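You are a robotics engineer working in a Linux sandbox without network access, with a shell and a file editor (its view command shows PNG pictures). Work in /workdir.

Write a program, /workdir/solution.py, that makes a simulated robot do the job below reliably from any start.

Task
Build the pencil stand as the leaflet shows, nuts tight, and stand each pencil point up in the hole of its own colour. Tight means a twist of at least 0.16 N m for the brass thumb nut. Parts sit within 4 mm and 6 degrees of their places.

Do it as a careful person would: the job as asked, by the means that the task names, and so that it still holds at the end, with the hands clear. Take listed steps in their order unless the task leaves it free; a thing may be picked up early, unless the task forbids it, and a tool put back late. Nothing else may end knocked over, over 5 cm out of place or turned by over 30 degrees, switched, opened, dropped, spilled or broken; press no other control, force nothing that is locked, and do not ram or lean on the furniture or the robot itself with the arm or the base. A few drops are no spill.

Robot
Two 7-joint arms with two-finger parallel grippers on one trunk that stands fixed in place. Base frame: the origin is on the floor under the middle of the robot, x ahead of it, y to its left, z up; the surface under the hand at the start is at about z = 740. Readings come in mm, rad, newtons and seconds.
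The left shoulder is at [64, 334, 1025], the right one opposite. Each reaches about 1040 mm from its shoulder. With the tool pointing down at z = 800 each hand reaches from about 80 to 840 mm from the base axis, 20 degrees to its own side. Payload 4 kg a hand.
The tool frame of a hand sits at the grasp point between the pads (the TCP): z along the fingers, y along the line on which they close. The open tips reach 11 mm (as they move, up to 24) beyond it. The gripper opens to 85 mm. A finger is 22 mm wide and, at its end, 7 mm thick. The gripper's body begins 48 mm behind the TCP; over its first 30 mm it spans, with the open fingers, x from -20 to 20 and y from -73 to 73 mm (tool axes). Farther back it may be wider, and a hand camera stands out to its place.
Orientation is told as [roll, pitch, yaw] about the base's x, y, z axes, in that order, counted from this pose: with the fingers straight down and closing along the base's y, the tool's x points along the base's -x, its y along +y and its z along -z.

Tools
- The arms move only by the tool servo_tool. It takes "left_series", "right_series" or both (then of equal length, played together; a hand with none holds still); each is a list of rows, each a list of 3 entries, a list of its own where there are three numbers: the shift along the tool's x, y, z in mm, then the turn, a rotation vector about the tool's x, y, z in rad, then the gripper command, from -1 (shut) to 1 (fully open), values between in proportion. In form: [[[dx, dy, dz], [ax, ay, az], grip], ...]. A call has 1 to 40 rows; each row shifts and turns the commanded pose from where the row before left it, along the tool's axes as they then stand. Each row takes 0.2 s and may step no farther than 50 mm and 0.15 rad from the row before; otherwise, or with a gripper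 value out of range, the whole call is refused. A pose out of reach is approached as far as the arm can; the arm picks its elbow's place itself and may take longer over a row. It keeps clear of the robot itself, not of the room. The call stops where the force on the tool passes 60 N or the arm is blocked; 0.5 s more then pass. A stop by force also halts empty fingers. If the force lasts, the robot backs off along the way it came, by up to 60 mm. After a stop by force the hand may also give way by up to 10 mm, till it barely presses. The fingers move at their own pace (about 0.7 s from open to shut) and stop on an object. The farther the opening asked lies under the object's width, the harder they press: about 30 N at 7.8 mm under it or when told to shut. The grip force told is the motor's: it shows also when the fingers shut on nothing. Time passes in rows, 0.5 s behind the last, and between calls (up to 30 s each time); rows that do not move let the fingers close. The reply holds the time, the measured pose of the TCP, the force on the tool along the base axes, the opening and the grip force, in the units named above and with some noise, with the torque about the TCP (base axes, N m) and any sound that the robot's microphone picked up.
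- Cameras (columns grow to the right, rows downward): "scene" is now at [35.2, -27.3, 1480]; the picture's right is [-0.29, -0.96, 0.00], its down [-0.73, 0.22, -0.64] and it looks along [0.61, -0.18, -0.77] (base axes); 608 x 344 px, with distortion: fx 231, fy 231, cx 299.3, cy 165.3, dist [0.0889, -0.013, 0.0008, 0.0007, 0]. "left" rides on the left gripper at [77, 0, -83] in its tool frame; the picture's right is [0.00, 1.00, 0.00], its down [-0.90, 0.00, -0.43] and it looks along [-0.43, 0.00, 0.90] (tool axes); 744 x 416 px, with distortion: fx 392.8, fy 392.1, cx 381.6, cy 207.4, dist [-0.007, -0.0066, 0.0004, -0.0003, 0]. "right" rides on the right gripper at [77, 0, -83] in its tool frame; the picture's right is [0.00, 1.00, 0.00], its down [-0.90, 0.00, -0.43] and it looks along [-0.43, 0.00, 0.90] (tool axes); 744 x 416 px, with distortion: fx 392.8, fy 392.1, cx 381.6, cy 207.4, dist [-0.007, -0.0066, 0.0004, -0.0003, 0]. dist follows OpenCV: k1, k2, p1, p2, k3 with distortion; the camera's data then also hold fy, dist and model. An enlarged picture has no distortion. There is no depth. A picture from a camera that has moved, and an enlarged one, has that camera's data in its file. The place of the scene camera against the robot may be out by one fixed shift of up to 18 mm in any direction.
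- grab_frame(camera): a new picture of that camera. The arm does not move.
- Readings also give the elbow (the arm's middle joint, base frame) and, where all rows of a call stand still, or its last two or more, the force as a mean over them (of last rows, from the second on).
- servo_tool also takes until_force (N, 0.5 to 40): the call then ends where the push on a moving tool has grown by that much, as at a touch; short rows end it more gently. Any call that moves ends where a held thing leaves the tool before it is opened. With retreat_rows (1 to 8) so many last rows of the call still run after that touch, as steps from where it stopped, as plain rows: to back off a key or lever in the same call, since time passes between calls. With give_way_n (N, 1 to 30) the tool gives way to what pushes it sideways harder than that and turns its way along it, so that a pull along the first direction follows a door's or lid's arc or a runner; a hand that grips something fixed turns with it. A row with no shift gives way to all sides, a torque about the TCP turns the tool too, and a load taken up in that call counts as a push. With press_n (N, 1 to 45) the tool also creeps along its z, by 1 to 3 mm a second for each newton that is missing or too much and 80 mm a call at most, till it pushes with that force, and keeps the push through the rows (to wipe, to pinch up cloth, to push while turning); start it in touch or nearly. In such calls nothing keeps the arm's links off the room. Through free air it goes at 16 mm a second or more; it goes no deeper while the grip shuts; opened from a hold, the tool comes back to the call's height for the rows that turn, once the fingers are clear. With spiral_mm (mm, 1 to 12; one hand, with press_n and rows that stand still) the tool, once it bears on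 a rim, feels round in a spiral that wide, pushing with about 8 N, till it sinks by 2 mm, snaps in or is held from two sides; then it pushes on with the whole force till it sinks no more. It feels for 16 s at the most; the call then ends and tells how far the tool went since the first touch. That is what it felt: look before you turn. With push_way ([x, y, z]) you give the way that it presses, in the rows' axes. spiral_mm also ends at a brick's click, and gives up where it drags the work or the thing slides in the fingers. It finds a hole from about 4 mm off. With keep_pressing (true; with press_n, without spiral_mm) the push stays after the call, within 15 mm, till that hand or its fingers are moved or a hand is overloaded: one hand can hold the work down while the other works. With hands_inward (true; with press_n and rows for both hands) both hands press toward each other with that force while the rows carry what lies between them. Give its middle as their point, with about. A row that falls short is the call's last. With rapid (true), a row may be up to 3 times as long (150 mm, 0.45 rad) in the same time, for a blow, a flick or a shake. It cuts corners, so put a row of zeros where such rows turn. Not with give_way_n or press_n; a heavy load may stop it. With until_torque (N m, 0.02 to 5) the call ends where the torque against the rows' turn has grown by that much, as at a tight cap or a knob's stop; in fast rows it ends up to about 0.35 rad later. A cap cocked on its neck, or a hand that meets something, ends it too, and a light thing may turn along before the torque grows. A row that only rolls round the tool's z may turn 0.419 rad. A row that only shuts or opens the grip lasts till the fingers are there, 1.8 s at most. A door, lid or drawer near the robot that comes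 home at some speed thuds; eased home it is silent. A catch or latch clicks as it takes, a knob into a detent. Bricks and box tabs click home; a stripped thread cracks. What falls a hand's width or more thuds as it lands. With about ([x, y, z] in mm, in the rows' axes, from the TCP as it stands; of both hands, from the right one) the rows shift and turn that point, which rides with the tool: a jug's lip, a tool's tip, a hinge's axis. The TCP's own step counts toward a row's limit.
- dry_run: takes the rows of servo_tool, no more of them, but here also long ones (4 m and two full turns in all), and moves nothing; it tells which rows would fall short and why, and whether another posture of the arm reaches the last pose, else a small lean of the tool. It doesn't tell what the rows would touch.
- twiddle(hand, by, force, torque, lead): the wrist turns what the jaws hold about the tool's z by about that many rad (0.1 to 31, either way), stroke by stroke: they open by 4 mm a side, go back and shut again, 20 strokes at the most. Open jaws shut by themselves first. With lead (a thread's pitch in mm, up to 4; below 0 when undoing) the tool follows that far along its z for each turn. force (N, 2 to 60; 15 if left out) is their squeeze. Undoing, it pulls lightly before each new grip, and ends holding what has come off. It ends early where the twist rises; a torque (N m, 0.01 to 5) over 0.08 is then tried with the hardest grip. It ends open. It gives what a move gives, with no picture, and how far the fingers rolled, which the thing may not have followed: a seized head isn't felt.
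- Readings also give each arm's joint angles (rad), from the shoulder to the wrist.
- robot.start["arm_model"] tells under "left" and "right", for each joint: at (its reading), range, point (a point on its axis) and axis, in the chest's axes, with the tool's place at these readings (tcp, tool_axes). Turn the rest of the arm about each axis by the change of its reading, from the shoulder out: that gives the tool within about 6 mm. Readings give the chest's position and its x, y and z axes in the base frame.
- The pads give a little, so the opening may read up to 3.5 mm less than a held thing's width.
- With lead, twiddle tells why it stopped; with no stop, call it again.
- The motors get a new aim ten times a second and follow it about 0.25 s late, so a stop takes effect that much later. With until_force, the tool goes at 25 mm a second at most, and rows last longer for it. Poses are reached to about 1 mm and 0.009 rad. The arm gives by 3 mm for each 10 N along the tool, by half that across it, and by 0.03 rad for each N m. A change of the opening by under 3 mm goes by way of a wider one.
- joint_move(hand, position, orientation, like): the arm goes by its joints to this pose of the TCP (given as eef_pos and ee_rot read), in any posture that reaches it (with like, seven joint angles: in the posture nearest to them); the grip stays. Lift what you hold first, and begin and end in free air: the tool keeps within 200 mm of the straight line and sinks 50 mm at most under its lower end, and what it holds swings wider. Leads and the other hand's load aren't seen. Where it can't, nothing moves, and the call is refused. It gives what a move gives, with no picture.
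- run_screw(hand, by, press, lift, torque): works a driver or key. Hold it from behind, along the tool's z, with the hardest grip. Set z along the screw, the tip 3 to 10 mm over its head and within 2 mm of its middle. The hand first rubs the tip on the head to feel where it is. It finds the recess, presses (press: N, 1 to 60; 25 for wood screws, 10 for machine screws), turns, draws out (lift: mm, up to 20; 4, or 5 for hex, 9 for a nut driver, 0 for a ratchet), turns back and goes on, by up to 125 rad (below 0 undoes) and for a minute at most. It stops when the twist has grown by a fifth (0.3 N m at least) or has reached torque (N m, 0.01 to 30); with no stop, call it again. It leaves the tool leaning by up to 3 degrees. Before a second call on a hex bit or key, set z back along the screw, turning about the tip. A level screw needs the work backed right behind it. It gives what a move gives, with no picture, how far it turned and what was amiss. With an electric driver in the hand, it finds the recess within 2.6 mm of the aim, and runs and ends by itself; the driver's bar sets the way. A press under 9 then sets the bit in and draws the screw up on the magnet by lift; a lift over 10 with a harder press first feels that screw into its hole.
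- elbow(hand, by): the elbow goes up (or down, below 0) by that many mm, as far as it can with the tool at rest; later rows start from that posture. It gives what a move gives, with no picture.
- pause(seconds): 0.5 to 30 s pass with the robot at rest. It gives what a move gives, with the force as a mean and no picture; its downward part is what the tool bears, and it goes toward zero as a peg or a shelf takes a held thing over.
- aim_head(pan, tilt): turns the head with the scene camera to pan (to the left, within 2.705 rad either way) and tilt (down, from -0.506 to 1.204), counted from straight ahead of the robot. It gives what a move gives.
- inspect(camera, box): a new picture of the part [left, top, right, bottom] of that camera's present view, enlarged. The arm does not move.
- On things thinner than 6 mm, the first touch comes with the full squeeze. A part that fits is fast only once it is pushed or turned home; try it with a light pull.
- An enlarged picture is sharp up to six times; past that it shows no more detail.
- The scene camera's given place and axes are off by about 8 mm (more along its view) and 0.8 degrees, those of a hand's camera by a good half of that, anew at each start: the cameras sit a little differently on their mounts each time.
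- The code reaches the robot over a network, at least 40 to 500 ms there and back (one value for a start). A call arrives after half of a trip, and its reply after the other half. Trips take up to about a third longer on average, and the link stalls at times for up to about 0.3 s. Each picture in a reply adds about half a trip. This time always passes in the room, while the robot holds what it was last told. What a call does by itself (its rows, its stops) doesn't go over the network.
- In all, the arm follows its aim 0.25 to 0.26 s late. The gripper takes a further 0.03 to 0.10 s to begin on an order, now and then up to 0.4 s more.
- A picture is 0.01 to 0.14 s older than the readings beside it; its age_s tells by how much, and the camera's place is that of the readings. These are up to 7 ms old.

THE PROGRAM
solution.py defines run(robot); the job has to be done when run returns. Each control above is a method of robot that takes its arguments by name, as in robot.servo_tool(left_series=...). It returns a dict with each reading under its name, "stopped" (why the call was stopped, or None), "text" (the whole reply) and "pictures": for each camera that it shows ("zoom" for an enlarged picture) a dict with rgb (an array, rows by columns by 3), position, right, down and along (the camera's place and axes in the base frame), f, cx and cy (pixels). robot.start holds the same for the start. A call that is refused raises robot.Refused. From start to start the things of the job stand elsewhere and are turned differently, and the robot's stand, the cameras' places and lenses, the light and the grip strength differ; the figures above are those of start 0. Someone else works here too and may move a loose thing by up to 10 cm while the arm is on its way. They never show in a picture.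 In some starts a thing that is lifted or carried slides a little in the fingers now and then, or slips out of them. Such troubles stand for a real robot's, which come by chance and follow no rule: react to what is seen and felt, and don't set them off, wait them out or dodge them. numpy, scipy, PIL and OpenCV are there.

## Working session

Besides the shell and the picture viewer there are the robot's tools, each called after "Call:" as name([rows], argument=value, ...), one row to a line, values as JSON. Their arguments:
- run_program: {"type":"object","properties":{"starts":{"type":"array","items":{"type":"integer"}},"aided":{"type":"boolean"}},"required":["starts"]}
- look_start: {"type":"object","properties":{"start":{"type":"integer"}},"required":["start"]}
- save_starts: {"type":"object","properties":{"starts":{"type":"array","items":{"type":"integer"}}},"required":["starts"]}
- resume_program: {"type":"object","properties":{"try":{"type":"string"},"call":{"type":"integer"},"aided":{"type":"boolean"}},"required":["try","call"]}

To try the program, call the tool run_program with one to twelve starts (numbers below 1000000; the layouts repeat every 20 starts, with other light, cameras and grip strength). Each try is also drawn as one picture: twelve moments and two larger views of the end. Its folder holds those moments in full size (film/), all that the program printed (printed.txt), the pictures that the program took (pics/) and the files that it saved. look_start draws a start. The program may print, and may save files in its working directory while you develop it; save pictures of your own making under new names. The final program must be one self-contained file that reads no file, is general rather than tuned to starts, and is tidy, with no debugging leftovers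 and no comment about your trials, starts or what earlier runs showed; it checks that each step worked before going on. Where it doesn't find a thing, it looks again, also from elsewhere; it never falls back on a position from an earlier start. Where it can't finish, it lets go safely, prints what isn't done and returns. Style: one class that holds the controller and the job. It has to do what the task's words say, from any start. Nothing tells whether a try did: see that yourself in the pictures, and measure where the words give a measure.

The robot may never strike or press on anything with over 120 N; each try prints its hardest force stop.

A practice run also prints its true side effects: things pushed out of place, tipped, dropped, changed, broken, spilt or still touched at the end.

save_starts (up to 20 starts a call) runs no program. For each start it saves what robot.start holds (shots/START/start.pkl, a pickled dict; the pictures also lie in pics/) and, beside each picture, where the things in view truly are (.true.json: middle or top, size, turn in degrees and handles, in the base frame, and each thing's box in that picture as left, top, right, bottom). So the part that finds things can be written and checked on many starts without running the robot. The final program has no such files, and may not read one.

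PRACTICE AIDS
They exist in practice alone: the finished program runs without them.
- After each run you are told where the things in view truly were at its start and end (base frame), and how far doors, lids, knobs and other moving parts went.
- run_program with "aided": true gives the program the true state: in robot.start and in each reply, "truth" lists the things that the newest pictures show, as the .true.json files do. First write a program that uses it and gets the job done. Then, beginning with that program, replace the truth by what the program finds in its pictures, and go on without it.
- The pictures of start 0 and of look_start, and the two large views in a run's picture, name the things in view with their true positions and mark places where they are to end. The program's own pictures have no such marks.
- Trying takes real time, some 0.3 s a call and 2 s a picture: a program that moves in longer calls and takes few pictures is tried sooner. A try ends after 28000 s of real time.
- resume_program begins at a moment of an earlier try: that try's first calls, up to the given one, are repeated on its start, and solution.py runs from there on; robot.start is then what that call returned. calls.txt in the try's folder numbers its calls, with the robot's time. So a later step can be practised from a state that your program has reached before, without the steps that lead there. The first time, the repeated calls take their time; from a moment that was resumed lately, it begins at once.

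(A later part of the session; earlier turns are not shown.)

```bash
cd /workdir; cat dev/p3_parts.py dev/p3b_pencils.py
```

```text
# Every part is a cylinder: its kind, its middle (at), and an axis toward the end that belongs on top.

def part_at(kind, at, axis=UP, **more):
    return Item(kind=kind, at=np.array(at[:3], float), axis=unit(axis), **more)


def end_of(part, side):
    return part.at + side * part.axis * LENGTH[part.kind] / 2


def underside(part):
    upright, collar = abs(part.axis[2]), NUT_COLLAR * (part.kind == "nut" and part.axis[2] > 0.95)
    return part.at[2] - collar - upright * LENGTH[part.kind] / 2 - math.sqrt(max(1 - upright ** 2, 0)) * RADIUS[part.kind]


def standing_on(kind, foot, **more):
    return part_at(kind, foot - underside(part_at(kind, np.zeros(3))) * UP, **more)


def carried(part, p, R):
    moved = altered(part, at=p + R @ part.at, axis=R @ part.axis)
    if part.kind == "ring":
        moved.red = R @ part.red
    return moved


def in_tool(part, p, R):
    return carried(part, -R.T @ p, R.T)


def across(axis):
    u = unit(np.cross(axis, [0.3, 0.5, 0.1]))
    return u, np.cross(axis, u)


def distance_to(part, points):
    along = (points - part.at) @ part.axis
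    side = np.linalg.norm(points - part.at - along[..., None] * part.axis, axis=-1) - RADIUS[part.kind]
    end = np.abs(along) - LENGTH[part.kind] / 2
    return np.hypot(np.maximum(side, 0), np.maximum(end, 0)) + np.minimum(np.maximum(side, end), 0)


def surface(part):
    radius, length = RADIUS[part.kind], LENGTH[part.kind]
    u, v = across(part.axis)
    hoops = [(radius, h) for h in np.linspace(-length / 2, length / 2, 2 + int(length / 7))]
    hoops += [(r, side * length / 2) for r in np.arange(radius - 7, 0, -7) for side in (-1, 1)]
    return np.vstack([part.at + h * part.axis + around(0, r, np.linspace(0, 2 * math.pi, 7 + int(r)))[:, :2] @ [u, v]
                      for r, h in hoops])


def silhouette(part, origin):
    """Points and tangents of a part's outline as seen from origin."""
    at, axis, radius, length = part.at, part.axis, RADIUS[part.kind], LENGTH[part.kind]
    height = (origin - at) @ axis
    u = unit(origin - at - height * axis)
    v = np.cross(axis, u)
    limb = math.acos(min(radius / max((origin - at) @ u, 1e-3), 0.99))
    steps = np.linspace(-0.95, 0.95, 24)[:, None]
    cone = PENCIL_CONE * (part.kind == "pencil")
    points, tangents = [], []
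    for side in (-1, 1):
        rim = radius * (math.cos(limb) * u + side * math.sin(limb) * v)
        points.append(at + rim + (steps * (length - cone) - cone) / 2 * axis)
        tangents.append(np.tile(side * axis, (len(steps), 1)))
        facing = side * height > length / 2
        angles = math.pi + steps * (math.pi - limb) if facing else steps * limb
        if side < 0 or not cone:
            points.append(end_of(part, side) + radius * (np.cos(angles) * u + np.sin(angles) * v))
            tangents.append((np.cos(angles) * v - np.sin(angles) * u) * (side if facing else -side))
    for side in (-1, 1) if cone else ():
        flank = cone * axis - side * radius * v
        points.append(end_of(part, 1) - (0.55 + 0.4 * steps[::3]) * flank)
        tangents.append(np.tile(side * unit(flank), (len(points[-1]), 1)))
    return np.vstack(points), np.vstack(tangents)


def looks_like(kind, colours):
    r, g, b = np.moveaxis(colours + 2.0, -1, 0)
    if kind == "nut":
        glare = (g > 185) & (g > 0.97 * r) & (g - b > 9)
        return glare | (g - b > 0.36 * r) & (g > 0.55 * r) & (g < 1.05 * r) & (r > 35)
    if kind == "spacer":
        return (r - g > 0.0014 * r * r - 0.02 * r) & (g > 0.48 * r) & (b - g < 0.06 * r) & (g - b < 4 + 0.6 * (r - g)) & (r < 140)
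    if kind == "cup":
        return (2 * g - r - b > 0.02 * g + 0.0018 * g * g) & (np.abs(b - 0.94 * g) < 0.2 * g + 2) & (r < 1.12 * g) & (g < 105)
    if kind == "board":
        return (r > 1.08 * g) & (r < 1.4 * g) & (g > 1.12 * b) & (g < 1.55 * b) & (r > 100)
    if kind == "leaflet":
        return (r > 0.97 * g) & (r < 1.18 * b) & (g > 95)
    if kind == "table":
        return (r > 0.8 * g) & (r < 0.97 * g) & (np.abs(b - g) < 0.09 * g) & (g > 75)
    return (r > 1.6 * g) & (np.abs(g - b) < 0.13 * r) & (r > 40)


def tidy(mask, close, least):
    """Fills gaps narrower than close and drops what is narrower than least (in pixels)."""
    mask = mask.astype(np.uint8)
    for operation, size in ((cv2.MORPH_CLOSE, close), (cv2.MORPH_OPEN, least)):
        mask = cv2.morphologyEx(mask, operation, cv2.getStructuringElement(cv2.MORPH_ELLIPSE, (int(size) | 1,) * 2))
    return mask


def mask_of(view, kind, least=9.0):
    scale = view.f / view.distance
    return tidy(looks_like(kind, balanced(view)), 3 * scale, least * scale)


def votes_for(views, kind, points, least=9.0, hidden=()):
    """For each point: in how many views it has the kind's colour, and in how many it shows at all."""
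    votes, shown = np.zeros((2,) + points.shape[:-1])
    for view in views:
        pixels = project(view, points)
        visible = shows(covered(view, hidden), pixels)
        votes += visible * sample(mask_of(view, kind, least), pixels)
        shown += visible
    return votes, shown


def lookalikes(kind, part):
    """What of a known part could pass for another of this kind: all of it, or some of the ring's painted fields."""
    if part.kind != "ring":
        return [surface(part) * 1.2 - part.at * 0.2] * (part.kind == kind)
    spread = np.radians([-19, 0, 19])
    return [np.vstack([around(end_of(part, 1), r, bearing(part.red) - k * math.pi / 6 + spread) for r in (41, 74)])
            for k, paint in enumerate(PAINTS.values()) if looks_like(kind, np.outer([0.6, 1], paint)).any()]


def behind(view, things, z):
    """The view without those of the things that rise above the height z."""
    return covered(view, [points[points[:, 2] > z - 4] for points in map(surface, things) if points[:, 2].max() > z])


def blobs(mask):
    labels, _ = ndimage.label(mask)
    return [labels == k for k in 1 + np.argsort(-np.bincount(labels.ravel())[1:])[:12]]


def fit_part(views, part, shift, tilt, reaches):
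    """The part moved onto the edges in the views, and the share of its outline that lies on them."""
    if part.kind == "ring":
        lean = swing(UP, part.axis)
        x, share = fit_wheel_edges(views, "ring", np.r_[end_of(part, 1), bearing(part.red @ turn(lean)), lean[:2]],
                                   np.r_[np.broadcast_to(shift, 3), 0.05, tilt, tilt], reaches=reaches)
        R = turn(np.r_[x[4:], 0])
        return altered(part, at=x[:3] - 4 * R[:, 2], axis=R[:, 2], red=R @ level(x[3])), share
    u, v = across(part.axis)

    def posed(x):
        return altered(part, at=x[:3], axis=unit(part.axis + x[3] * u + x[4] * v))

    def off_lacquer(inner, outer):
        painted = (np.arange(len(inner)) < 72)[:, None]
        return contrast(inner, outer) * (1 - 0.7 * painted) + 80 * painted * (
            colour_gap(outer, part.lacquer) - colour_gap(inner, part.lacquer))

    x, share = fit_outline(views, lambda x, view: silhouette(posed(x), eye(view)), np.r_[part.at, 0, 0],
                           np.r_[np.broadcast_to(shift, 3), tilt, tilt], reaches,
                           off_lacquer if part.kind == "pencil" else contrast)
    return posed(x), share


def turned_to_fit(views, base, parts):
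    """The base's pose, turned by whole pockets until the parts on it (in its own frame) are where they show."""
    def agreement(pose):
        return sum(fit_part(views, carried(part, pose[:3], turn(pose[3] * UP)), 0.3, 1e-3, (0.6,))[1] for part in parts)

    return max((base + [0, 0, 0, k * math.pi / 6] for k in range(12)), key=agreement)


def filled(view, part):
    """The share of the part's picture that has the part's colour."""
    pixels = project(view, surface(part) * 0.8 + part.at * 0.2)[None]
    visible = shows(view, pixels)
    return float((looks_like(part.kind, sample(balanced(view), pixels)) * visible).sum() / max(visible.sum(), 1))


def in_sight(view, part):
    return np.mean(shows(view, project(view, surface(part)))) > 0.8


def open_end_up(views, cup):
    """The cup with its axis toward its mouth: the end that is much darker just inside its near lip than around that."""
    evidence = 0.1 * cup.axis[2]
    x, y = np.mgrid[-25:26, -25:26]
    r = np.hypot(x, y)
    for view, side in product(views, (-1, 1)):
        sight = unit(eye(view) - end_of(cup, side))
        facing = side * sight @ cup.axis
        if facing > 0.15:
            near = unit(sight - side * facing * cup.axis)
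            face = end_of(cup, side) + x[..., None] * np.cross(near, cup.axis) + y[..., None] * near
            green = sample(balanced(view), project(view, face))[..., 1] + 1
            lip = np.percentile(green[(r < 16) & (y > 0)], 15)
            around_lip = np.median(green[(r > 21) & (r < 26) & (y > 14)]) * np.median(green[(r < 15) & (y < -3)])
            evidence += side * facing * np.clip(math.log(around_lip / lip ** 2 / 2.15), -0.6, 1)
    return altered(cup, axis=cup.axis * math.copysign(1, evidence))


def collar_down(views, nut):
    """The nut with its axis away from the face that shows the collar."""
    def support(axis):
        on_edge, shown = 0.0, 1.0
        for view, (radius, height) in product(views, ((7.0, -9.0), (3.3, -9.0), (3.3, 5.1))):
            points, tangents = [flat[:, :2] @ across(axis) for flat in circles(np.zeros(3), radius, 36)]
            points += nut.at + height * axis
            free = distance_to(nut, points + np.arange(25)[:, None, None] * unit(eye(view) - nut.at)).min(0) > 0
            *_, edges, visible = find_edges(view, points, tangents, 0.8, lambda a, b: contrast(a, b) / 2)
            on_edge, shown = on_edge + edges @ free, shown + np.sum(visible * free)
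        return on_edge / shown + 0.05 * axis[2]

    return altered(nut, axis=max(nut.axis, -nut.axis, key=support))


def fit_ring(views, wheel):
    """The ring, level or not, whose painted fields lie as the views show them near the wheel's pose, with a score."""
    fields = np.vstack([around(0, r, wheel[3] + np.radians(np.arange(10, -350, -10))) for r in (47, 66)])
    paints = np.tile(np.repeat(list(PAINTS.values()), 3, 0), (2, 1))
    random, mean = np.random.default_rng(0), np.r_[wheel[:3], 0, 0, 0]
    spread = np.diag([15, 15, 20, 0.25, 0.25, 0.1]) ** 2
    for _ in range(20):
        poses, cost = random.multivariate_normal(mean, spread, 1000), 0.0
        points = poses[:, None, :3] + fields @ Rotation.from_rotvec(-poses[:, 3:]).as_matrix()
        for view in views:
            pixels = project(view, points)
            gaps = np.minimum(colour_gap(sample(view.image, pixels) * view.camera.gain, paints), 0.6)
            cost += np.where(shows(view, pixels), gaps, 0.36).mean(1) / len(views)
        best = poses[cost.argsort()[:40]]
        mean, spread = best.mean(0), 0.3 * spread + np.cov(best.T)
    R = turn(mean[3:])
    ring, share = fit_part(views, part_at("ring", mean[:3] - 4 * R[:, 2], R[:, 2], red=R @ level(wheel[3])), 4, 0.1, (4, 2, 1, 0.6))
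    return altered(ring, score=share * (cost.min() < 0.33))


def find_ring(views, centre, half):
    """The ring in a list, if the views show it within half (mm) of centre or above that."""
    for rise in (0, 55):
        sightings = [(*find_wheel(view, "ring", centre + rise * UP, half), view) for view in views]
        for _, wheel, best in sorted(sightings, key=itemgetter(0))[:-3:-1]:
            ring = fit_ring([v for v in views if v is best or in_sight(v, part_at("ring", wheel))], wheel)
            if ring.score > 0.3:
                return [ring]
    return []


def find_parts(views, kind, centre, half, known=()):
    """The parts of a kind on which the views agree, best first, leaving out what lies in known parts."""
    if kind == "ring":
        return find_ring(views, np.r_[centre[:2], max(centre[2], TABLE + 24)], half)
    layers = np.arange(TABLE + 3, TABLE + 130, 5.0)
    grid = floor_plan(np.r_[centre[:2], 0], half, 5.0)[None] + layers[:, None, None, None] * UP
    votes, shown = votes_for(views, kind, grid, hidden=[patch for part in known for patch in lookalikes(kind, part)])
    solid = (votes >= 2) & (votes > 0.55 * shown)
    for part in known:
        solid[solid] = distance_to(part, grid[solid]) > 5
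    found = []
    for blob in blobs(solid):
        points, weights = grid[blob], (votes[blob] / shown[blob]) ** 4
        if len(points) * 125 < 0.25 * math.pi * RADIUS[kind] ** 2 * LENGTH[kind]:
            break
        middle = np.average(points, 0, weights)
        axes = [level(rad(a)) for a in range(0, 180, 45)] if kind == "nut" else \
            [np.linalg.eigh(np.cov(points.T, aweights=weights))[1][:, 2]]
        guesses = [part_at(kind, middle, axis) for axis in [UP] + axes]
        guesses += [standing_on(kind, np.r_[middle[:2], floor]) for floor in (TABLE, TABLE + 8)]
        near = [v for v in views if in_sight(v, part_at(kind, middle))]
        if len(near) < 2:
            continue
        fits = [fit_part(near, guess, 10, 0.3, (RADIUS[kind] / 2, 3, 1.5, 1)) for guess in guesses]
        part, share = max(fits, key=lambda fit: fit[1] * (1 + 0.2 * abs(fit[0].axis[2])))
        part.axis = part.axis * math.copysign(1, part.axis[2])
        part.score = share * np.mean([filled(v, part) for v in near])
        borne = underside(part) < TABLE + 40 or any(distance_to(other, part.at) < LENGTH[kind] for other in known)
        if borne and part.score > 0.1 and all(distance_to(other, part.at) > 2 for other in [*known, *found]):
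            found.append(part)
    return sorted(found, key=lambda part: -part.score)


def find_flat(views, kind, z, centre, half):
    """Points of the largest level patch of the kind's colour."""
    grid = floor_plan(np.r_[centre[:2], z], half, 4.0)
    votes, shown = votes_for(views, kind, grid, 3.0)
    patch = blobs(tidy((votes >= 1) & (votes > 0.55 * shown), 7, 7))
    if not patch:
        return np.zeros((0, 3))
    outline = cv2.boxPoints(cv2.minAreaRect(cv2.findNonZero(patch[0].astype(np.uint8))))
    return grid[cv2.fillConvexPoly(np.zeros(votes.shape, np.uint8), np.int32(np.round(outline)), 1) > 0]


def find_leaflet(views, base):
    """Points on the leaflet, which leans back from its foot."""
    grid = floor_plan(np.array([850, -150, TABLE + 2]), (200, 500), 5.0)
    votes, shown = votes_for(views, "leaflet", grid, 6.0)
    patch = blobs(tidy((votes >= 2) & (votes > 0.7 * shown) & (distance_to(base, grid) > 25), 3, 5))
    if not patch:
        return np.zeros((0, 3))
    foot = np.array([row[mask][0] for row, mask in zip(grid, patch[0]) if mask.any()])[::2]
    return np.vstack([foot + h * np.array([0.4, 0, 1]) for h in range(0, 300, 12)])

# Pencils. The axis of a pencil runs toward its point.

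def keyed(view, colour):
    """The view made ready for a pencil of this colour: for a pale one, the table and its shadows are painted over."""
    colours = (balanced(view) + 2) / (TABLE_COLOUR + 2)
    tint = np.linalg.norm(np.log(colours[..., ::2] / colours[..., 1:2]), axis=-1, keepdims=True)
    table = np.clip((0.055 - tint) / 0.025, 0, 1) * (colour in ("white", "grey"))
    return altered(view, image=view.image * (1 - table) + table * KEY_COLOUR / view.camera.gain)


def find_bars(view, centre, half):
    """Level bars about as wide and as long as a pencil, best first."""
    grid = floor_plan(centre, norm(np.broadcast_to(half, 2)), 1.5)
    pixels = project(view, grid)
    shown = shows(view, pixels) * np.all(np.abs(grid - centre)[..., :2] < half, -1)
    plan = np.dstack([sample(balanced(view), pixels), shown]).astype(np.float32)
    size, middle = plan.shape[1::-1], (len(plan) - 1) / 2
    peaks = []
    for angle in range(0, 180, 3):
        turned = cv2.blur(cv2.warpAffine(plan, cv2.getRotationMatrix2D((middle, middle), angle, 1), size), (21, 3))
        near, far = [np.sqrt(cv2.transform(cv2.pow(np.roll(turned, -k, 0) - turned, 2), np.float32([[1, 1, 1, 0]])))
                     for k in (5, 10)]
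        ridge = np.maximum(np.minimum(near, np.roll(near, 5, 0)) - 0.4 * np.roll(far, 5, 0), 0) * (turned[..., 3] > 0.9)
        score = cv2.blur(ridge / (ridge + 12), (101, 1))
        for row, column in np.argwhere((score > 0.3) & (score == cv2.dilate(score, np.ones((9, 61))))):
            along = level(rad(angle))
            at = centre + 1.5 * ((column - middle) * along + (row - middle) * np.cross(UP, along))
            peaks.append(part_at("pencil", at, along, score=score[row, column]))
    bars = []
    for bar in sorted(peaks, key=lambda bar: -bar.score):
        if all(abs(bar.axis @ other.axis) < 0.9 or distance_to(other, bar.at) > 4 for other in bars):
            bars.append(bar)
    return bars[:24]


def colours_along(view, pencil, places, width=2.4):
    """The pencil's colour, less its shine, at these places (mm from its middle), and whether the view shows them."""
    side = width * unit(np.cross(pencil.axis, eye(view) - pencil.at))
    pixels = project(view, pencil.at + places[:, None, None] * pencil.axis + np.outer(np.linspace(-1, 1, 5), side))
    return np.percentile(sample(balanced(view), pixels), 35, axis=1), shows(view, pixels).all(1)


def lacquer_of(views, pencil):
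    colours = np.vstack([colours[shown] for colours, shown in (colours_along(v, pencil, np.arange(-65.0, 65)) for v in views)])
    return np.median(colours, 0) if len(colours) else np.zeros(3)


def colour_gap(a, b, brightness=0.4):
    """How much two colours differ, counting their brightness only in part."""
    d = np.log(np.add(a, 35) / np.add(b, 35))
    return np.linalg.norm(d - (1 - brightness) * d.mean(-1, keepdims=True), axis=-1)


def fit_ends(views, pencil, slide):
    """The pencil slid (by up to slide mm) and turned so that its paint ends and its bare wood lie as seen."""
    places, s = np.arange(-95.0 - slide, 96 + slide), np.arange(-95, 96)

    def likeness(colour, width, brightness, tolerance):
        seen = [colours_along(view, pencil, places, width) for view in views]
        total = sum(shown * np.clip(1.5 - colour_gap(colours, colour, brightness) / tolerance, 0, 1) for colours, shown in seen)
        return (total + 0.04) / (sum(shown for _, shown in seen) + 0.1)

    painted, wooden = likeness(pencil.lacquer, 2.2, 0.3, 0.26), likeness(WOOD, 1.4, 0.15, 0.17)
    ends = np.select([s < -87, s < -80, s < 68, s < 75, s < 82], [-1, 1, 0, 1, -1]) / 15
    cone = np.select([s < -88, s < 76, s < 81], [-0.5 / 7, 0, 1 / 5]) - 0.1 * (np.abs(s - 87) < 3)
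    scores = np.array([np.correlate(painted, ends[::way]) + np.correlate(wooden, cone[::way]) for way in (1, -1)]) / 2
    back, k = np.unravel_index(scores.argmax(), scores.shape)
    return altered(pencil, at=pencil.at + (k - slide) * pencil.axis, axis=(1 - 2 * back) * pencil.axis), scores.max()


def raised_to_fit(views, bar):
    """The bar, found in the first view, with its ends moved along that view's rays to where the others show it."""
    heights = TABLE + np.arange(4.0, 55, 2.0)
    butts, tips = [np.array([at_height(views[0], project(views[0], end_of(bar, side)), z) for z in heights]) for side in (-1, 1)]
    s = np.linspace(0.15, 0.85, 30)[:, None]
    lines = butts[:, None, None] * (1 - s) + tips[None, :, None] * s
    score = -0.003 * np.abs(heights[:, None] - heights) - 0.0005 * (heights[:, None] + heights)
    for view in views[1:]:
        side = unit(np.cross(bar.axis, eye(view) - bar.at))
        for offset, sign in ((-6.5, 1), (-2.3, -1), (2.3, -1), (6.5, 1)):
            colours = sample(balanced(view), project(view, lines + offset * side))
            score += sign * np.minimum(colour_gap(colours, bar.lacquer), 0.5).mean(-1)
    i, j = np.unravel_index(score.argmax(), score.shape)
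    return altered(bar, at=(butts[i] + tips[j]) / 2, axis=unit(tips[j] - butts[i]))


def fit_pencil(views, pencil, shift, tilt, *slides):
    """The pencil moved onto its edges and ends, with a score for how well the views bear it out."""
    for slide in slides:
        pencil = fit_part(views, altered(pencil, lacquer=lacquer_of(views, pencil)), shift, tilt, (3, 1.5))[0]
        pencil, ends = fit_ends(views, pencil, slide)
    pencil, share = fit_part(views, altered(pencil, lacquer=lacquer_of(views, pencil)), shift, tilt, (1.5, 1))
    return altered(pencil, score=share * ends * (ends > 0.55 or not looks_like("tray", pencil.lacquer)))


def at_rest(pencil):
    """A nearly level pencil, laid exactly on the table, the board or the tray's ribs, whichever is nearest."""
    height = min(TABLE + np.array([3.8, 11.8, 20.0]), key=lambda z: abs(pencil.at[2] - 1.5 - z))
    if abs(pencil.axis[2]) > 0.035 or abs(pencil.at[2] - 1.5 - height) > 3.5:
        return pencil
    return altered(pencil, at=np.r_[pencil.at[:2], height], axis=level(bearing(pencil.axis)))


def find_pencils(views, centre, half):
    """The lying pencils that the views show within half (mm) of centre, best first."""
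    pencils = []
    for view in views:
        others = [other for other in views if other is not view]
        for bar in find_bars(view, np.r_[centre[:2], TABLE + 12], half):
            if any(norm(project(view, bar.at) - pixels) < 4 for p in pencils if p.score > 0.6
                   for pixels in project(view, p.at + np.outer(np.arange(-40, 40), p.axis))):
                continue
            bar = fit_pencil([view], bar, (4, 4, 0.01), 0.04, 35)
            pencils.append(fit_pencil(views, raised_to_fit([view] + others, bar), 4, 0.04, 20))
    found = []
    for pencil in sorted(pencils, key=lambda pencil: -pencil.score):
        if pencil.score > 0.2 and all(distance_to(other, pencil.at) > 2 or abs(other.axis @ pencil.axis) < 0.9 for other in found):
            found.append(at_rest(pencil))
    return found


def name_pencils(pencils, colours, known):
    """Gives each of the colours to the pencil that matches it best, if any does; known ones keep theirs."""
    def mismatch(pencil, colour):
        stayed = any(other.colour == colour and norm(other.at - pencil.at) < 8 for other in known)
        return colour_gap(pencil.lacquer, LACQUERS[colour]) - 0.3 * pencil.score - 0.2 * stayed

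    cost = np.minimum(np.reshape([mismatch(p, c) for p in pencils for c in colours], (len(pencils), len(colours))), 0.2)
    return [altered(pencils[i], colour=colours[j]) for i, j in zip(*linear_sum_assignment(cost)) if cost[i, j] < 0.2]


def butt_beyond(view, pencil):
    """How far the pencil's flanks run on past the place of its butt."""
    beyond = np.arange(-45.0, 30)
    line = end_of(pencil, -1) - np.outer(beyond, pencil.axis)
    side = unit(np.cross(pencil.axis, eye(view) - pencil.at))
    strips = sample(balanced(view), project(view, line + np.multiply.outer([-5.5, -2.5, 5.5, 2.5], side)[:, None]))
    flanks = contrast(*strips[:2]) + contrast(*strips[2:])
    return beyond[np.cumsum(np.minimum(flanks / np.median(flanks[:30] + 1), 1) - 0.5).argmax()]


def fit_in_jaws(view, pencil, p, R):
    """The pencil that a hand at this pose holds, slid and swung between its pads onto the edges in the view."""
    def posed(x):
        return carried(pencil, np.array([x[0], 0, x[1]]), turn([0, x[2], 0]))

    def fitted(guess, *reaches):
        return fit_outline([view], lambda x, _: silhouette(carried(posed(x), p, R), eye(view)), guess, (3, 3, 0.04), reaches)

    x, _ = max((fitted([0, 0, angle], 5, 3, 1.5) for angle in np.linspace(-0.21, 0.21, 7)),
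               key=lambda fit: fit[1] - abs(fit[0][2]))
    x, share = max((fitted([x[0], slide, x[2]], 2, 1) for slide in (0, x[1] + butt_beyond(view, carried(posed(x), p, R)))),
                   key=lambda fit: fit[1] + 0.002 * fit[0][1])
    return posed(x), share
```

```bash
cd /workdir; cat dev/p4_plan.py; sed -n 1,230p dev/p5_job.py
```

```text
# The shape of a hand, and room for it.

def fingertip(gap):
    return 24.2 - 57.15 + math.sqrt(57.15 ** 2 - (gap / 2 - 5.5) ** 2)


def hand_boxes(gap):
    """Middles and half sizes of boxes, in the tool's frame, that hold the hand at this opening."""
    t, h = fingertip(gap), gap / 2
    finger = [(-11, 11, h, h + 7, t - 8, t), (-11, 11, h, h + 14, t - 40, t - 7),
              (-19, 19, h + 4, h + 26, t - 50, t - 37), (-19, 19, h + 4, h + 40, t - 64, t - 43),
              (-20, 20, 12, min(h + 56, 74), t - 90, t - 52)]
    boxes = [(a, b, *sorted((side * c, side * d)), e, f) for a, b, c, d, e, f in finger for side in (-1, 1)]
    boxes += [(-20, 20, -45, 45, -80, -48), (-20, 20, -74, 74, -90, -60), (-38, 38, -45, 45, -140, -78),
              (-54, 99, -19, 19, -165, -79), (-50, 50, -50, 50, -370, -130)]
    boxes = np.reshape(boxes, (-1, 3, 2))
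    return boxes.mean(2), np.diff(boxes)[..., 0] / 2


def hand_points(p, R, gap):
    """Points all over a hand."""
    lattice = np.array(list(product((-1, 0, 1), (-1, 0, 1), np.linspace(-1, 1, 5))))
    return p + np.vstack([middle + half * lattice for middle, half in zip(*hand_boxes(gap))]) @ R.T


def clearance(points, p, R, gap, held=None):
    """The least distance of the points from the hand and from what it holds."""
    q = (points - p) @ R
    q = q[(np.abs(q[:, :2]).max(1) < 190) & (q[:, 2] < 200)]
    if not len(q):
        return 50.0
    middles, halves = hand_boxes(gap)
    out = np.abs(q[:, None] - middles) - halves
    least = (np.linalg.norm(np.maximum(out, 0), axis=-1) + np.minimum(out.max(-1), 0)).min()
    return min(least, distance_to(held, q).min() if held else 50.0, 50.0)


def lowest(p, R, gap):
    middles, halves = hand_boxes(gap)
    return p[2] + (middles @ R[2] - halves @ np.abs(R[2])).min()


def grips_on(part):
    """Ways to grip a part near its top: a cost, the tool's pose, and the part with its axis toward that top."""
    tip = fingertip(WIDTH[part.kind])
    if part.kind == "ring":
        for heading, lean, side, down in product(range(0, 360, 10), (0, 10), (-1, 1), (2.8, 1.2)):
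            R = turn(swing(UP, part.axis)) @ tool_axes(rad(heading), rad(lean))
            pinch = part.at + 44 * side * R[:, 1] + (11 * math.sin(rad(lean)) - down) * part.axis
            yield 3 * lean - 30 * down, pinch - tip * R[:, 2], R, part
        return
    down, bites = {"spacer": (12, (12, 6)), "nut": (5, (4, 2, 0)), "cup": (5, (6, 3))}[part.kind]
    asides, rolls = (0, -4, 4, -8, 8) if part.kind == "nut" and part.axis[2] < 0.5 else (0,), (0,)
    if abs(part.axis[2]) < 0.995 and part.kind != "nut":
        down, bites, rolls = 28 if part.kind == "cup" else 16, (10, 7, 4, 2), (0, -12, 12, -24, 24)
    for side in (1, -1) if part.kind == "spacer" and part.axis[2] < 0.5 else (1,):
        top = altered(part, axis=side * part.axis)
        for heading, lean in product(range(0, 360, 15), range(-60, 61, 5)):
            R = tool_axes(bearing(top.axis) + rad(heading), rad(lean))
            skew = math.acos(np.clip(-R[:, 2] @ top.axis, -1, 1))
            if abs(R[:, 1] @ top.axis) < 0.1 and (skew < rad(141) or part.kind == "nut"):
                R = turn(swing(R[:, 1], unit(R[:, 1] - top.axis * (R[:, 1] @ top.axis)))) @ R
                for bite, aside, roll in product(bites, asides, rolls):
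                    cost = 50 * (skew if top.axis[2] > -0.5 else math.pi - skew) + 3 * (bites[0] - bite + abs(aside) + abs(roll))
                    Q = turn(top.axis * rad(roll)) @ R
                    yield cost, end_of(top, 1) - down * top.axis + Q @ [aside, 0, bite - tip], Q, top


def poses_for(held, goal):
    """The tool's poses that put what it holds at the goal."""
    closing, side = unit([0, 1, 0] - held.axis[1] * held.axis), unit(np.cross(goal.axis, [1e-3, 0, 1]))
    R = np.c_[goal.axis, side, np.cross(goal.axis, side)] @ [held.axis, closing, np.cross(held.axis, closing)]
    spins = [bearing(goal.red) - bearing(R @ held.red)] if goal.kind == "ring" else np.radians(range(0, 360, 10))
    return [(goal.at - Q @ held.at, Q) for Q in (turn(goal.axis * spin) @ R for spin in spins)]

class PencilStand:
    """Drives the two arms and builds the stand. A step that goes wrong raises RuntimeError."""

    def __init__(self, robot):
        self.robot, self.now = robot, robot.start
        model = robot.start["arm_model"]
        self.shoulder = {h: np.r_[model[h]["point"][0][:2], model[h]["point"][1][2]] + robot.start["chest position"]
                         for h in HANDS}
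        self.lens = {h: robot.start["pictures"][h] for h in HANDS}
        self.gap = dict.fromkeys(HANDS, 85.0)
        self.held = dict.fromkeys(HANDS)
        self.cameras = {h: plain_camera() for h in HANDS}
        self.aim = {h: self.pose(h) for h in HANDS}
        self.base = np.array([600, -100, BASE_TOP, 0])
        self.built = [part_at("base", self.base[:3] - 13 * UP)]
        self.built += [part_at("stud", foot + 33 * UP) for foot in studs_of(self.base)]
        self.loose, self.ghosts, self.missed = [], [], []
        self.doubted = self.offset = np.zeros(3)
        self.board = self.tray = self.leaflet = self.felt = self.not_bare = np.zeros((0, 3))

    # Moving

    def pose(self, hand):
        R = Rotation.from_euler("xyz", self.now[hand + "_ee_rot"]).as_matrix() @ np.diag([-1.0, 1.0, -1.0])
        return self.now[hand + "_eef_pos"] + self.cameras[hand].bias, R

    def load(self, hand):
        """What the hand holds, in the base frame."""
        return carried(self.held[hand], *self.pose(hand))

    def steps(self, hand, waypoints, stride=48.0):
        """Poses one row apart through the waypoints, rolling the way that the last joint allows."""
        p0, R0 = self.aim[hand]
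        roll = roll_of(self.shoulder[hand], p0, R0)
        if abs(roll) > rad(150):
            roll = math.copysign(roll, self.now[hand + "_joint angles"][6] * (1 if hand == "left" else -1))
        path = []
        for p1, R1 in waypoints:
            tilt = swing(R0[:, 2], R1[:, 2])
            change = roll_of(self.shoulder[hand], p1, R1) - roll
            twist = change + wrap(turn_of((turn(tilt) @ R0).T @ R1)[2] - change)
            n = math.ceil(max(norm(tilt) / 0.14, norm(p1 - p0) / stride, 1))
            spare = max(abs(twist) - math.sqrt((0.145 * n) ** 2 - norm(tilt) ** 2), 0) * np.sign(twist)
            count = math.ceil(abs(spare) / 0.41)
            path += [(p0, R0 @ turn([0, 0, spare * (k + 1) / count])) for k in range(count)]
            path += [(p0 + (p1 - p0) * s, turn(tilt * s) @ R0 @ turn([0, 0, spare + (twist - spare) * s]))
                     for s in np.r_[1:n + 1, n] / n]
            p0, R0, roll = p1, R1, roll + change
        return path[:-1]

    def play(self, paths, **options):
        """Runs the hands along their paths; returns why they stopped early, or None."""
        count, stop = max(map(len, paths.values())), None
        for first in range(0, count, 40):
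            poses = {hand: [self.aim[hand]] + [path[min(k, len(path) - 1)] for k in range(first, min(first + 40, count))]
                     for hand, path in paths.items()}
            self.now = self.robot.servo_tool(**options, **{hand + "_series": [
                [(R.T @ (q - p)).round(3).tolist(), turn_of(R.T @ Q).round(6).tolist(), self.gap[hand] / 42.5 - 1]
                for (p, R), (q, Q) in zip(rows, rows[1:])] for hand, rows in poses.items()})
            self.aim.update({hand: rows[-1] for hand, rows in poses.items()})
            stop = self.now["stopped"] or next((key for key in self.now if "out of reach" in key), None)
            if stop:
                break
        for hand in paths:
            (p, R), (q, Q) = self.aim[hand], self.pose(hand)
            off = turn_of(Q @ R.T)
            log("      miss", q - p, off * 1000)
            if stop or "press_n" in options or norm(q - p) > 4 or norm(off) > 0.02:
                self.aim[hand] = q, Q
            else:
                self.aim[hand] = p + (q - p) * (0.8 if count > 6 else 0.4), turn(0.3 * off) @ R
        for hand, held in self.held.items():
            if held and (self.now[hand + "_grip_width"] < 0.8 * WIDTH[held.kind] - 3.5
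                         or f"({hand} hand): the held thing left" in (stop or "")):
                self.held[hand] = None
                self.grip(hand, WIDTH[held.kind] + 8)
                raise RuntimeError(f"the {held.kind} slipped out of the {hand} hand")
        return stop

    def move(self, hand, *waypoints, stride=48.0):
        stop = self.play({hand: self.steps(hand, waypoints, stride)})
        if stop:
            raise RuntimeError(f"the {hand} hand was stopped: {stop}")

    def shift(self, hand, by, stride=25.0):
        p, R = self.aim[hand]
        self.move(hand, (p + by, R), stride=stride)

    def feel(self, hand, by, force, stride=5.0):
        """Shifts the hand until it touches something; tells whether it did."""
        p, R = self.aim[hand]
        return bool(self.play({hand: self.steps(hand, [(p + by, R)], stride)}, until_force=force))

    def settle(self, hand, p, R, tip=(0, 0, 0)):
        """Moves to the pose, again if the point tip of the tool's frame has missed its place."""
        for _ in range(3):
            self.move(hand, (p, R), stride=25.0)
            q, Q = self.pose(hand)
            if norm(p + R @ tip - q - Q @ tip) < 1.3:
                break

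    def grip(self, hand, gap):
        self.gap[hand] = gap
        self.play({hand: [self.aim[hand]]})
        return self.now[hand + "_grip_width"]

    def withdraw(self, hand, gap, back=30.0):
        """Opens the fingers to gap and draws them back."""
        self.held[hand] = None
        self.grip(hand, gap)
        self.shift(hand, -back * self.aim[hand][1][:, 2], min(back / 2, 40))

    def obstacles(self, but=None):
        return np.vstack([self.leaflet, self.felt] + [surface(part) for part in self.loose + self.built if part is not but])

    def ground(self):
        return np.vstack([self.board, self.tray])

    def room(self, hand, p, R, points):
        """The least distance of the hand at this pose, and of its load, from the points and the table."""
        held = self.held[hand]
        gap = WIDTH[held.kind] if held else self.gap[hand]
        low = min(lowest(p, R, gap), underside(carried(held, p, R)) if held else 1e3)
        return min(clearance(points, p, R, gap, held), low - TABLE, 20 + 5 * leeway(self.shoulder[hand], p, R))

    def route(self, hand, p, R, vias=()):
        """A path to the pose, no higher than it needs to be to keep clear of everything."""
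        other = HANDS[hand == "left"]
        points = np.vstack([self.obstacles(), self.ground()[::3], hand_points(*self.pose(other), self.gap[other])])
        p0, R0 = self.aim[hand]
        enough = min(18, self.room(hand, p0, R0, points), self.room(hand, p, R, points)) - 1

        def raised(q, Q, z):
            q = np.r_[q[:2], z]
            while leeway(self.shoulder[hand], q, Q) < 2 and wrist_distance(self.shoulder[hand], q, Q) > 450:
                q[:2] += 4 * unit((self.shoulder[hand] - q + WRIST * Q[:, 2])[:2])
            return q, Q

        inward = (p0 + p) / 2 + 130 * unit(self.shoulder[hand] - (p0 + p) / 2)
        best = -math.inf, None
        for rise in (0, 25, 50, 80, 120, 170, 230):
            z = min(max(p0[2], p[2]) + rise, 1150)
            for via in ([], *vias, [inward]):
                way = [raised(p0, R0, z)] * bool(z > p0[2] + 1) + [raised(q, R, z) for q in via]
                way += [raised(p, R, z)] * bool(z > p[2] + 1) + [(p, R)]
                least = 18
                for pose in self.steps(hand, way, 20.0):
                    least = min(least, self.room(hand, *pose, points))
                    if least <= best[0]:
                        break
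                if least >= enough:
                    return self.steps(hand, way)
                best = max(best, (least, way), key=itemgetter(0))
        if best[0] < min(2, enough):
            raise RuntimeError(f"no free way for the {hand} hand")
        return self.steps(hand, best[1])

    def travel(self, vias=(), **poses):
        stop = self.play({hand: self.route(hand, *pose, vias) for hand, pose in poses.items()})
        if stop:
            self.missed += poses.values()
            raise RuntimeError(f"a hand was stopped on its way: {stop}")

    def reaches(self, hand, p, R, margin):
        """Whether the pose is within easy reach, and not near one that a hand has failed to get to."""
        return reach(self.shoulder[hand], p, R) > margin and all(norm(p - q) > 60 or norm(R - Q) > 0.5 for q, Q in self.missed)

    def swing_to(self, hand, p, R, joints):
        """Lifts the hand high, and takes it by its joints to the pose, in a posture near these angles."""
        p0, R0 = self.aim[hand]
        back = p0 - 50 * R0[:, 2]
        high = np.r_[back[:2], max(back[2], 1100)]
        angles = Rotation.from_matrix(R @ np.diag([-1.0, 1.0, -1.0])).as_euler("xyz")
        for way in ([back, high], [high + 60 * unit((p - high) * [1, 1, 0])], [high + 50 * UP]):
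            self.play({hand: self.steps(hand, [(q, R0) for q in way])})
            with suppress(self.robot.Refused):
                self.now = self.robot.joint_move(hand=hand, position=p.tolist(), orientation=angles.tolist(), like=joints)
                self.aim[hand] = self.pose(hand)
                return
        raise RuntimeError(f"the {hand} arm found no way into another posture")

    def flipped(self, hand):
        """Whether the arm leans backward or its wrist is bent up."""
        joints = self.now[hand + "_joint angles"]
        return joints[1] < 0 or joints[5] < 0

    def park(self, hand):
        """Takes the hand aside, with its elbow up and its wrist bent down."""
        side = 1 if hand == "left" else -1
        p, R = np.array([500, side * 550, 1060.0]), tool_axes(rad(-side * 10), rad(5))
        if not self.flipped(hand):
            with suppress(RuntimeError):
                return self.travel(**{hand: (p, R)})
        self.swing_to(hand, p, R, [-0.4, 0.45, 0, 1.3, 0, 1.3, 0])

    # Looking

    def viewpoint(self, hand, target, heading, slant, distance, spins, past=np.zeros((0, 3))):
        """A free pose whose camera sees the target along about this heading and slant, past these points if it can."""
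        options, shoulder = [], self.shoulder[hand]
        for h, s, d, spin in product(range(-90, 91, 15), (0, -10, 10), (0, 60, 130), spins):
            R = tool_axes(heading + rad(h), rad(slant + s + 19.5)) @ turn(SIGHTLINE * rad(spin))
            p = target - R @ (CAMERA_AT + (distance + d) * SIGHTLINE)
            if self.reaches(hand, p, R, 10):
                cost = abs(h) + 2 * abs(s) + 0.3 * d + 15 * abs(math.sin(rad(spin))) + strain(shoulder, p, R)
                hidden = np.any(np.linalg.norm(np.cross(past - target, R @ SIGHTLINE), axis=1) < 18)
                options.append((cost + 100 * hidden, p, R))
        points = self.obstacles()
        for _, p, R in sorted(options, key=itemgetter(0)):
            if self.room(hand, p, R, points) > 19:
                return p, R
        raise RuntimeError("no place to look from")

    def look(self, hand, target, radius=1e3):
        """A picture from the hand's camera, enlarged to show radius (mm) around the target."""
        lens = self.lens[hand]
        p, R = self.pose(hand)
        q = (R.T @ (target - p) - CAMERA_AT) @ CAMERA_AXES
        size = np.array(lens["rgb"].shape[1::-1])
        half = size / size[1] * np.clip(lens["f"] * (radius + 10) / max(q[2], 50), 40, size[1] / 2)
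        middle = np.clip([lens["cx"], lens["cy"]] + lens["f"] * q[:2] / max(q[2], 50), half, size - half)
        reply = self.robot.inspect(camera=hand, box=[int(x) for x in np.r_[middle - half, middle + half]])
        return make_view(reply["pictures"]["zoom"], self.cameras[hand], norm(q), self.now[hand + "_grip_width"])

    def look_from(self, hand, target, radius, *angles, spins=range(0, 360, 45), **more):
        """One picture for each (heading from the arm's own, slant, distance)."""
        views = []
        for heading, slant, distance in angles:
            heading = bearing(target - self.shoulder[hand]) + rad(heading)
```

```bash
cd /workdir; sed -n 231,404p dev/p5_job.py
```

```text
            self.travel(**{hand: self.viewpoint(hand, target, heading, slant, distance, spins, **more)})
            views.append(self.look(hand, target, radius))
        return views

    def overview(self, swerve):
        """Slanting pictures of the whole work from both hands."""
        views = []
        for x, y, heading, slant in ((430, 130, 100, 25), (560, 130, 75, 32), (660, 130, 15, 20)):
            targets = {"left": np.array([x, y - 70, TABLE]), "right": np.array([x, -y - 70, TABLE])}
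            self.travel(**{h: self.viewpoint(h, targets[h], rad(side * heading + swerve), slant, 450, (0, 45, -45))
                           for h, side in zip(HANDS, (-1, 1))})
            views += [self.look(h, targets[h]) for h in HANDS]
        return views

    def calibrate(self):
        """Finds the base, and sets the colours and true places of both hand cameras by it."""
        self.cameras = {h: plain_camera() for h in HANDS}
        for hand in filter(self.flipped, HANDS):
            self.park(hand)
        self.travel(left=(np.array([480, 200, 1060.0]), tool_axes(rad(-15))),
                    right=(np.array([500, -430, 1060.0]), tool_axes(0)))
        for swerve in SWERVES:
            views = self.overview(swerve)
            for camera in self.cameras.values():
                camera.gain = TABLE_COLOUR / np.mean([table_colour(v) for v in views if v.camera is camera], 0)
            score, base = max((find_wheel(v, "base", [600, -100, BASE_TOP], (250, 400)) for v in views[1::2]),
                              key=itemgetter(0))
            if score > 0.45:
                break
        else:
            raise RuntimeError("the base is not to be seen")
        self.set_base(base)
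        self.leaflet = find_leaflet(views, self.built[0])
        self.park("left")
        close = self.look_from("right", base[:3], 72, (90, 22, 250), (-90, 22, 250), spins=[0])
        outward = bearing(base[:3] - self.shoulder["right"])
        for side in (1, -1):
            beside = base[:3] + 100 * level(outward + side * rad(100))
            self.travel(right=self.viewpoint("right", beside, outward + math.pi, 20, 300, [180]))
            close.append(self.look("right", base[:3], 72))
        base, share = fit_camera(close, base)
        if share < 0.6:
            raise RuntimeError("the base does not show clearly")
        self.set_base(turned_to_fit(close, base, self.on_base()[1:]))
        self.park("right")
        close = self.look_from("left", base[:3], 72, (45, 30, 320), (-45, 30, 280), spins=[0])
        close += [v for v in views[::2] if in_sight(v, self.built[0])]
        self.cameras["left"].bias += (base - fit_camera(close, base, known=True)[0])[:3]
        self.park("left")
        return views

    def on_base(self):
        """What is built so far, in the base's own frame."""
        return [in_tool(part, self.base[:3], turn(self.base[3] * UP)) for part in self.built]

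    def set_base(self, base):
        self.built = [carried(part, base[:3], turn(base[3] * UP)) for part in self.on_base()]
        self.base = base

    def wheel(self):
        """The kind and pose of the stand's topmost wheel."""
        for part in self.built:
            if part.kind == "ring":
                return "ring", np.r_[end_of(part, 1), bearing(part.red)]
        return "base", self.base

    def unhidden(self, view, shift=0.0):
        """The view without the things that stand in front of the stand's wheel."""
        things = [altered(part, at=part.at + shift) for part in self.built if part.kind in ("nut", "cup", "pencil")]
        things += [self.load("right")] if self.held["right"] else []
        return behind(view, things, self.wheel()[1][2])

    def check_stand(self):
        """Corrects the stand's place by a picture from where the right hand is; tells whether that was enough."""
        kind, wheel = self.wheel()
        view = self.unhidden(self.look("right", wheel[:3], 85))
        seen, share = fit_wheel_edges([view], kind, wheel, (3, 3, 0.01, 0.05), reaches=(3, 2, 1, 0.6))
        log("STAND", share, (seen - wheel) * [1, 1, 1, 57])
        if share < 0.3:
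            self.find_stand()
        else:
            self.set_base(self.base + seen - wheel)
        return share >= 0.3

    def find_stand(self):
        """Finds the stand anew, near where it was or else farther off."""
        kind, wheel = self.wheel()
        for sweep in ((190, 130, 340), (400, 300, 460)):
            seen = wheel
            for radius, half, distance in (sweep, (80, 12, 260)):
                views = self.look_from("right", seen[:3], radius, (70, 25, distance), (-70, 25, distance))
                score, seen = max((find_wheel(v, kind, seen[:3], half) for v in views), key=itemgetter(0))
            views = [self.unhidden(view, seen[:3] - wheel[:3]) for view in views]
            seen, share = fit_wheel_edges(views, kind, seen, (3, 3, 0.01, 0.05), reaches=(2, 1, 0.6))
            log("FOUND STAND", score, share, seen)
            if share > 0.3:
                seen = turned_to_fit(views, seen, self.on_base()[1:]) if kind == "base" else self.base + seen - wheel
                return self.set_base(seen)
        raise RuntimeError("the stand is not to be seen")

    def take_stock(self, views):
        """Lists the loose parts and the low things that the fingers must not land on."""
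        centre, half = np.array([600, -130, 0]), (270, 420)
        listed, self.loose = self.loose, []
        for kind, total in (("ring", 1), ("cup", 1), ("spacer", 3), ("nut", 3)):
            if self.count(kind) < total:
                found = find_parts(views, kind, centre, half, self.built + self.loose + self.ghosts)
                found += [altered(part, score=0.28) for part in listed
                          if part.kind == kind and all(distance_to(other, part.at) > 10 for other in found)]
                self.loose += sorted(found, key=lambda part: -part.score)[:total - self.count(kind)]
        self.tray = find_flat(views, "tray", TABLE + 16, centre - [0, 300, 0], (300, 400))
        self.board = find_flat(views, "board", TABLE + 8, centre, (300, 500))
        table = floor_plan(centre + TABLE * UP, (380, 560), 10.0)
        self.not_bare = table[tidy(votes_for(views, "table", table)[0], 3, 1) == 0]

    def count(self, kind):
        return sum(part.kind == kind for part in self.built)

    def forget(self, part):
        self.loose = [other for other in self.loose if other is not part]

    def examine(self, part):
        """Finds the loose part's exact pose in three close pictures."""
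        kind, others = part.kind, [other for other in self.loose + self.built if other is not part]
        size, top = math.hypot(RADIUS[kind], LENGTH[kind] / 2), surface(part)[:, 2].max() + 6
        points = self.obstacles(but=part)
        views = self.look_from("right", part.at, size + 20, (65, 40, 240), (0, 30, 240), (-65, 40, 240),
                               past=points[points[:, 2] > top])
        views = [behind(view, others, top) for view in views]
        guesses = sorted(find_parts(views, kind, part.at, size + 20, others), key=lambda other: norm(other.at - part.at))
        found, share = max((fit_part(views, guess, 3, 0.1, (3, 2, 1, 0.6)) for guess in guesses[:1] + [part]), key=itemgetter(1))
        if abs(found.axis[2]) > math.cos(rad(1.5 if kind == "ring" else 4)):
            found, share = fit_part(views, altered(found, axis=UP), 2, 1e-4, (1, 0.6))
        if share < 0.4 or (not guesses if kind == "ring" else max(filled(view, found) for view in views) < 0.6):
            log("REFUTED", found, share, guesses, [filled(view, found) for view in views])
            self.forget(part)
            self.ghosts.append(part)
            raise RuntimeError(f"the {kind} is not where it was")
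        found = collar_down(views, found) if kind == "nut" else open_end_up(views, found) if kind == "cup" else found
        log("EXAMINED", found, share, underside(found), [filled(view, found) for view in views])
        sink = min(underside(found) - self.floor() - np.array([0, 8]), key=abs)
        vars(part).update(vars(found), at=found.at - sink * UP * (abs(sink) < 3))

    def floor(self):
        return self.base[2] - LENGTH["base"]

    def scan(self, centre, distance, swerve):
        """Two pictures of a patch of the table, from its left and from its right, at the same brightness."""
        views, heading = [], np.clip(90 + (520 - centre[0]) / 4, 60, 130)
        for side in (1, -1):
            self.travel(right=self.viewpoint("right", centre - [15, 0, 0], rad(side * heading + swerve), 22, distance, [side * heading]))
            if self.gap["right"] < 85:
                self.grip("right", 85.0)
            views.append(self.look("right", centre))
            views[-1].image *= np.clip(TABLE_COLOUR.mean() / (table_colour(views[-1]) * views[-1].camera.gain).mean(), 0.75, 1.3)
        return views

    def patches(self, near, swerve):
        """The middles and pictures of patch after patch of the table, from near outward."""
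        centres = [np.array([x, y, TABLE]) for x in (350, 550, 720) for y in (-610, -400, -180, 40, 250)]
        for centre in sorted(centres, key=lambda centre: norm(centre - near)):
            try:
                yield centre, self.scan(centre, 440, swerve)
            except RuntimeError:
                self.park("right")

    def search(self, kind, near, swerve):
        """Looks the table over for a part of this kind, and lists it."""
        for centre, views in self.patches(near, swerve):
            for part in find_parts(views, kind, centre, 200, self.loose + self.built)[:2]:
                self.loose.append(part)
                with suppress(RuntimeError):
                    return self.examine(part)
                self.forget(part)
```

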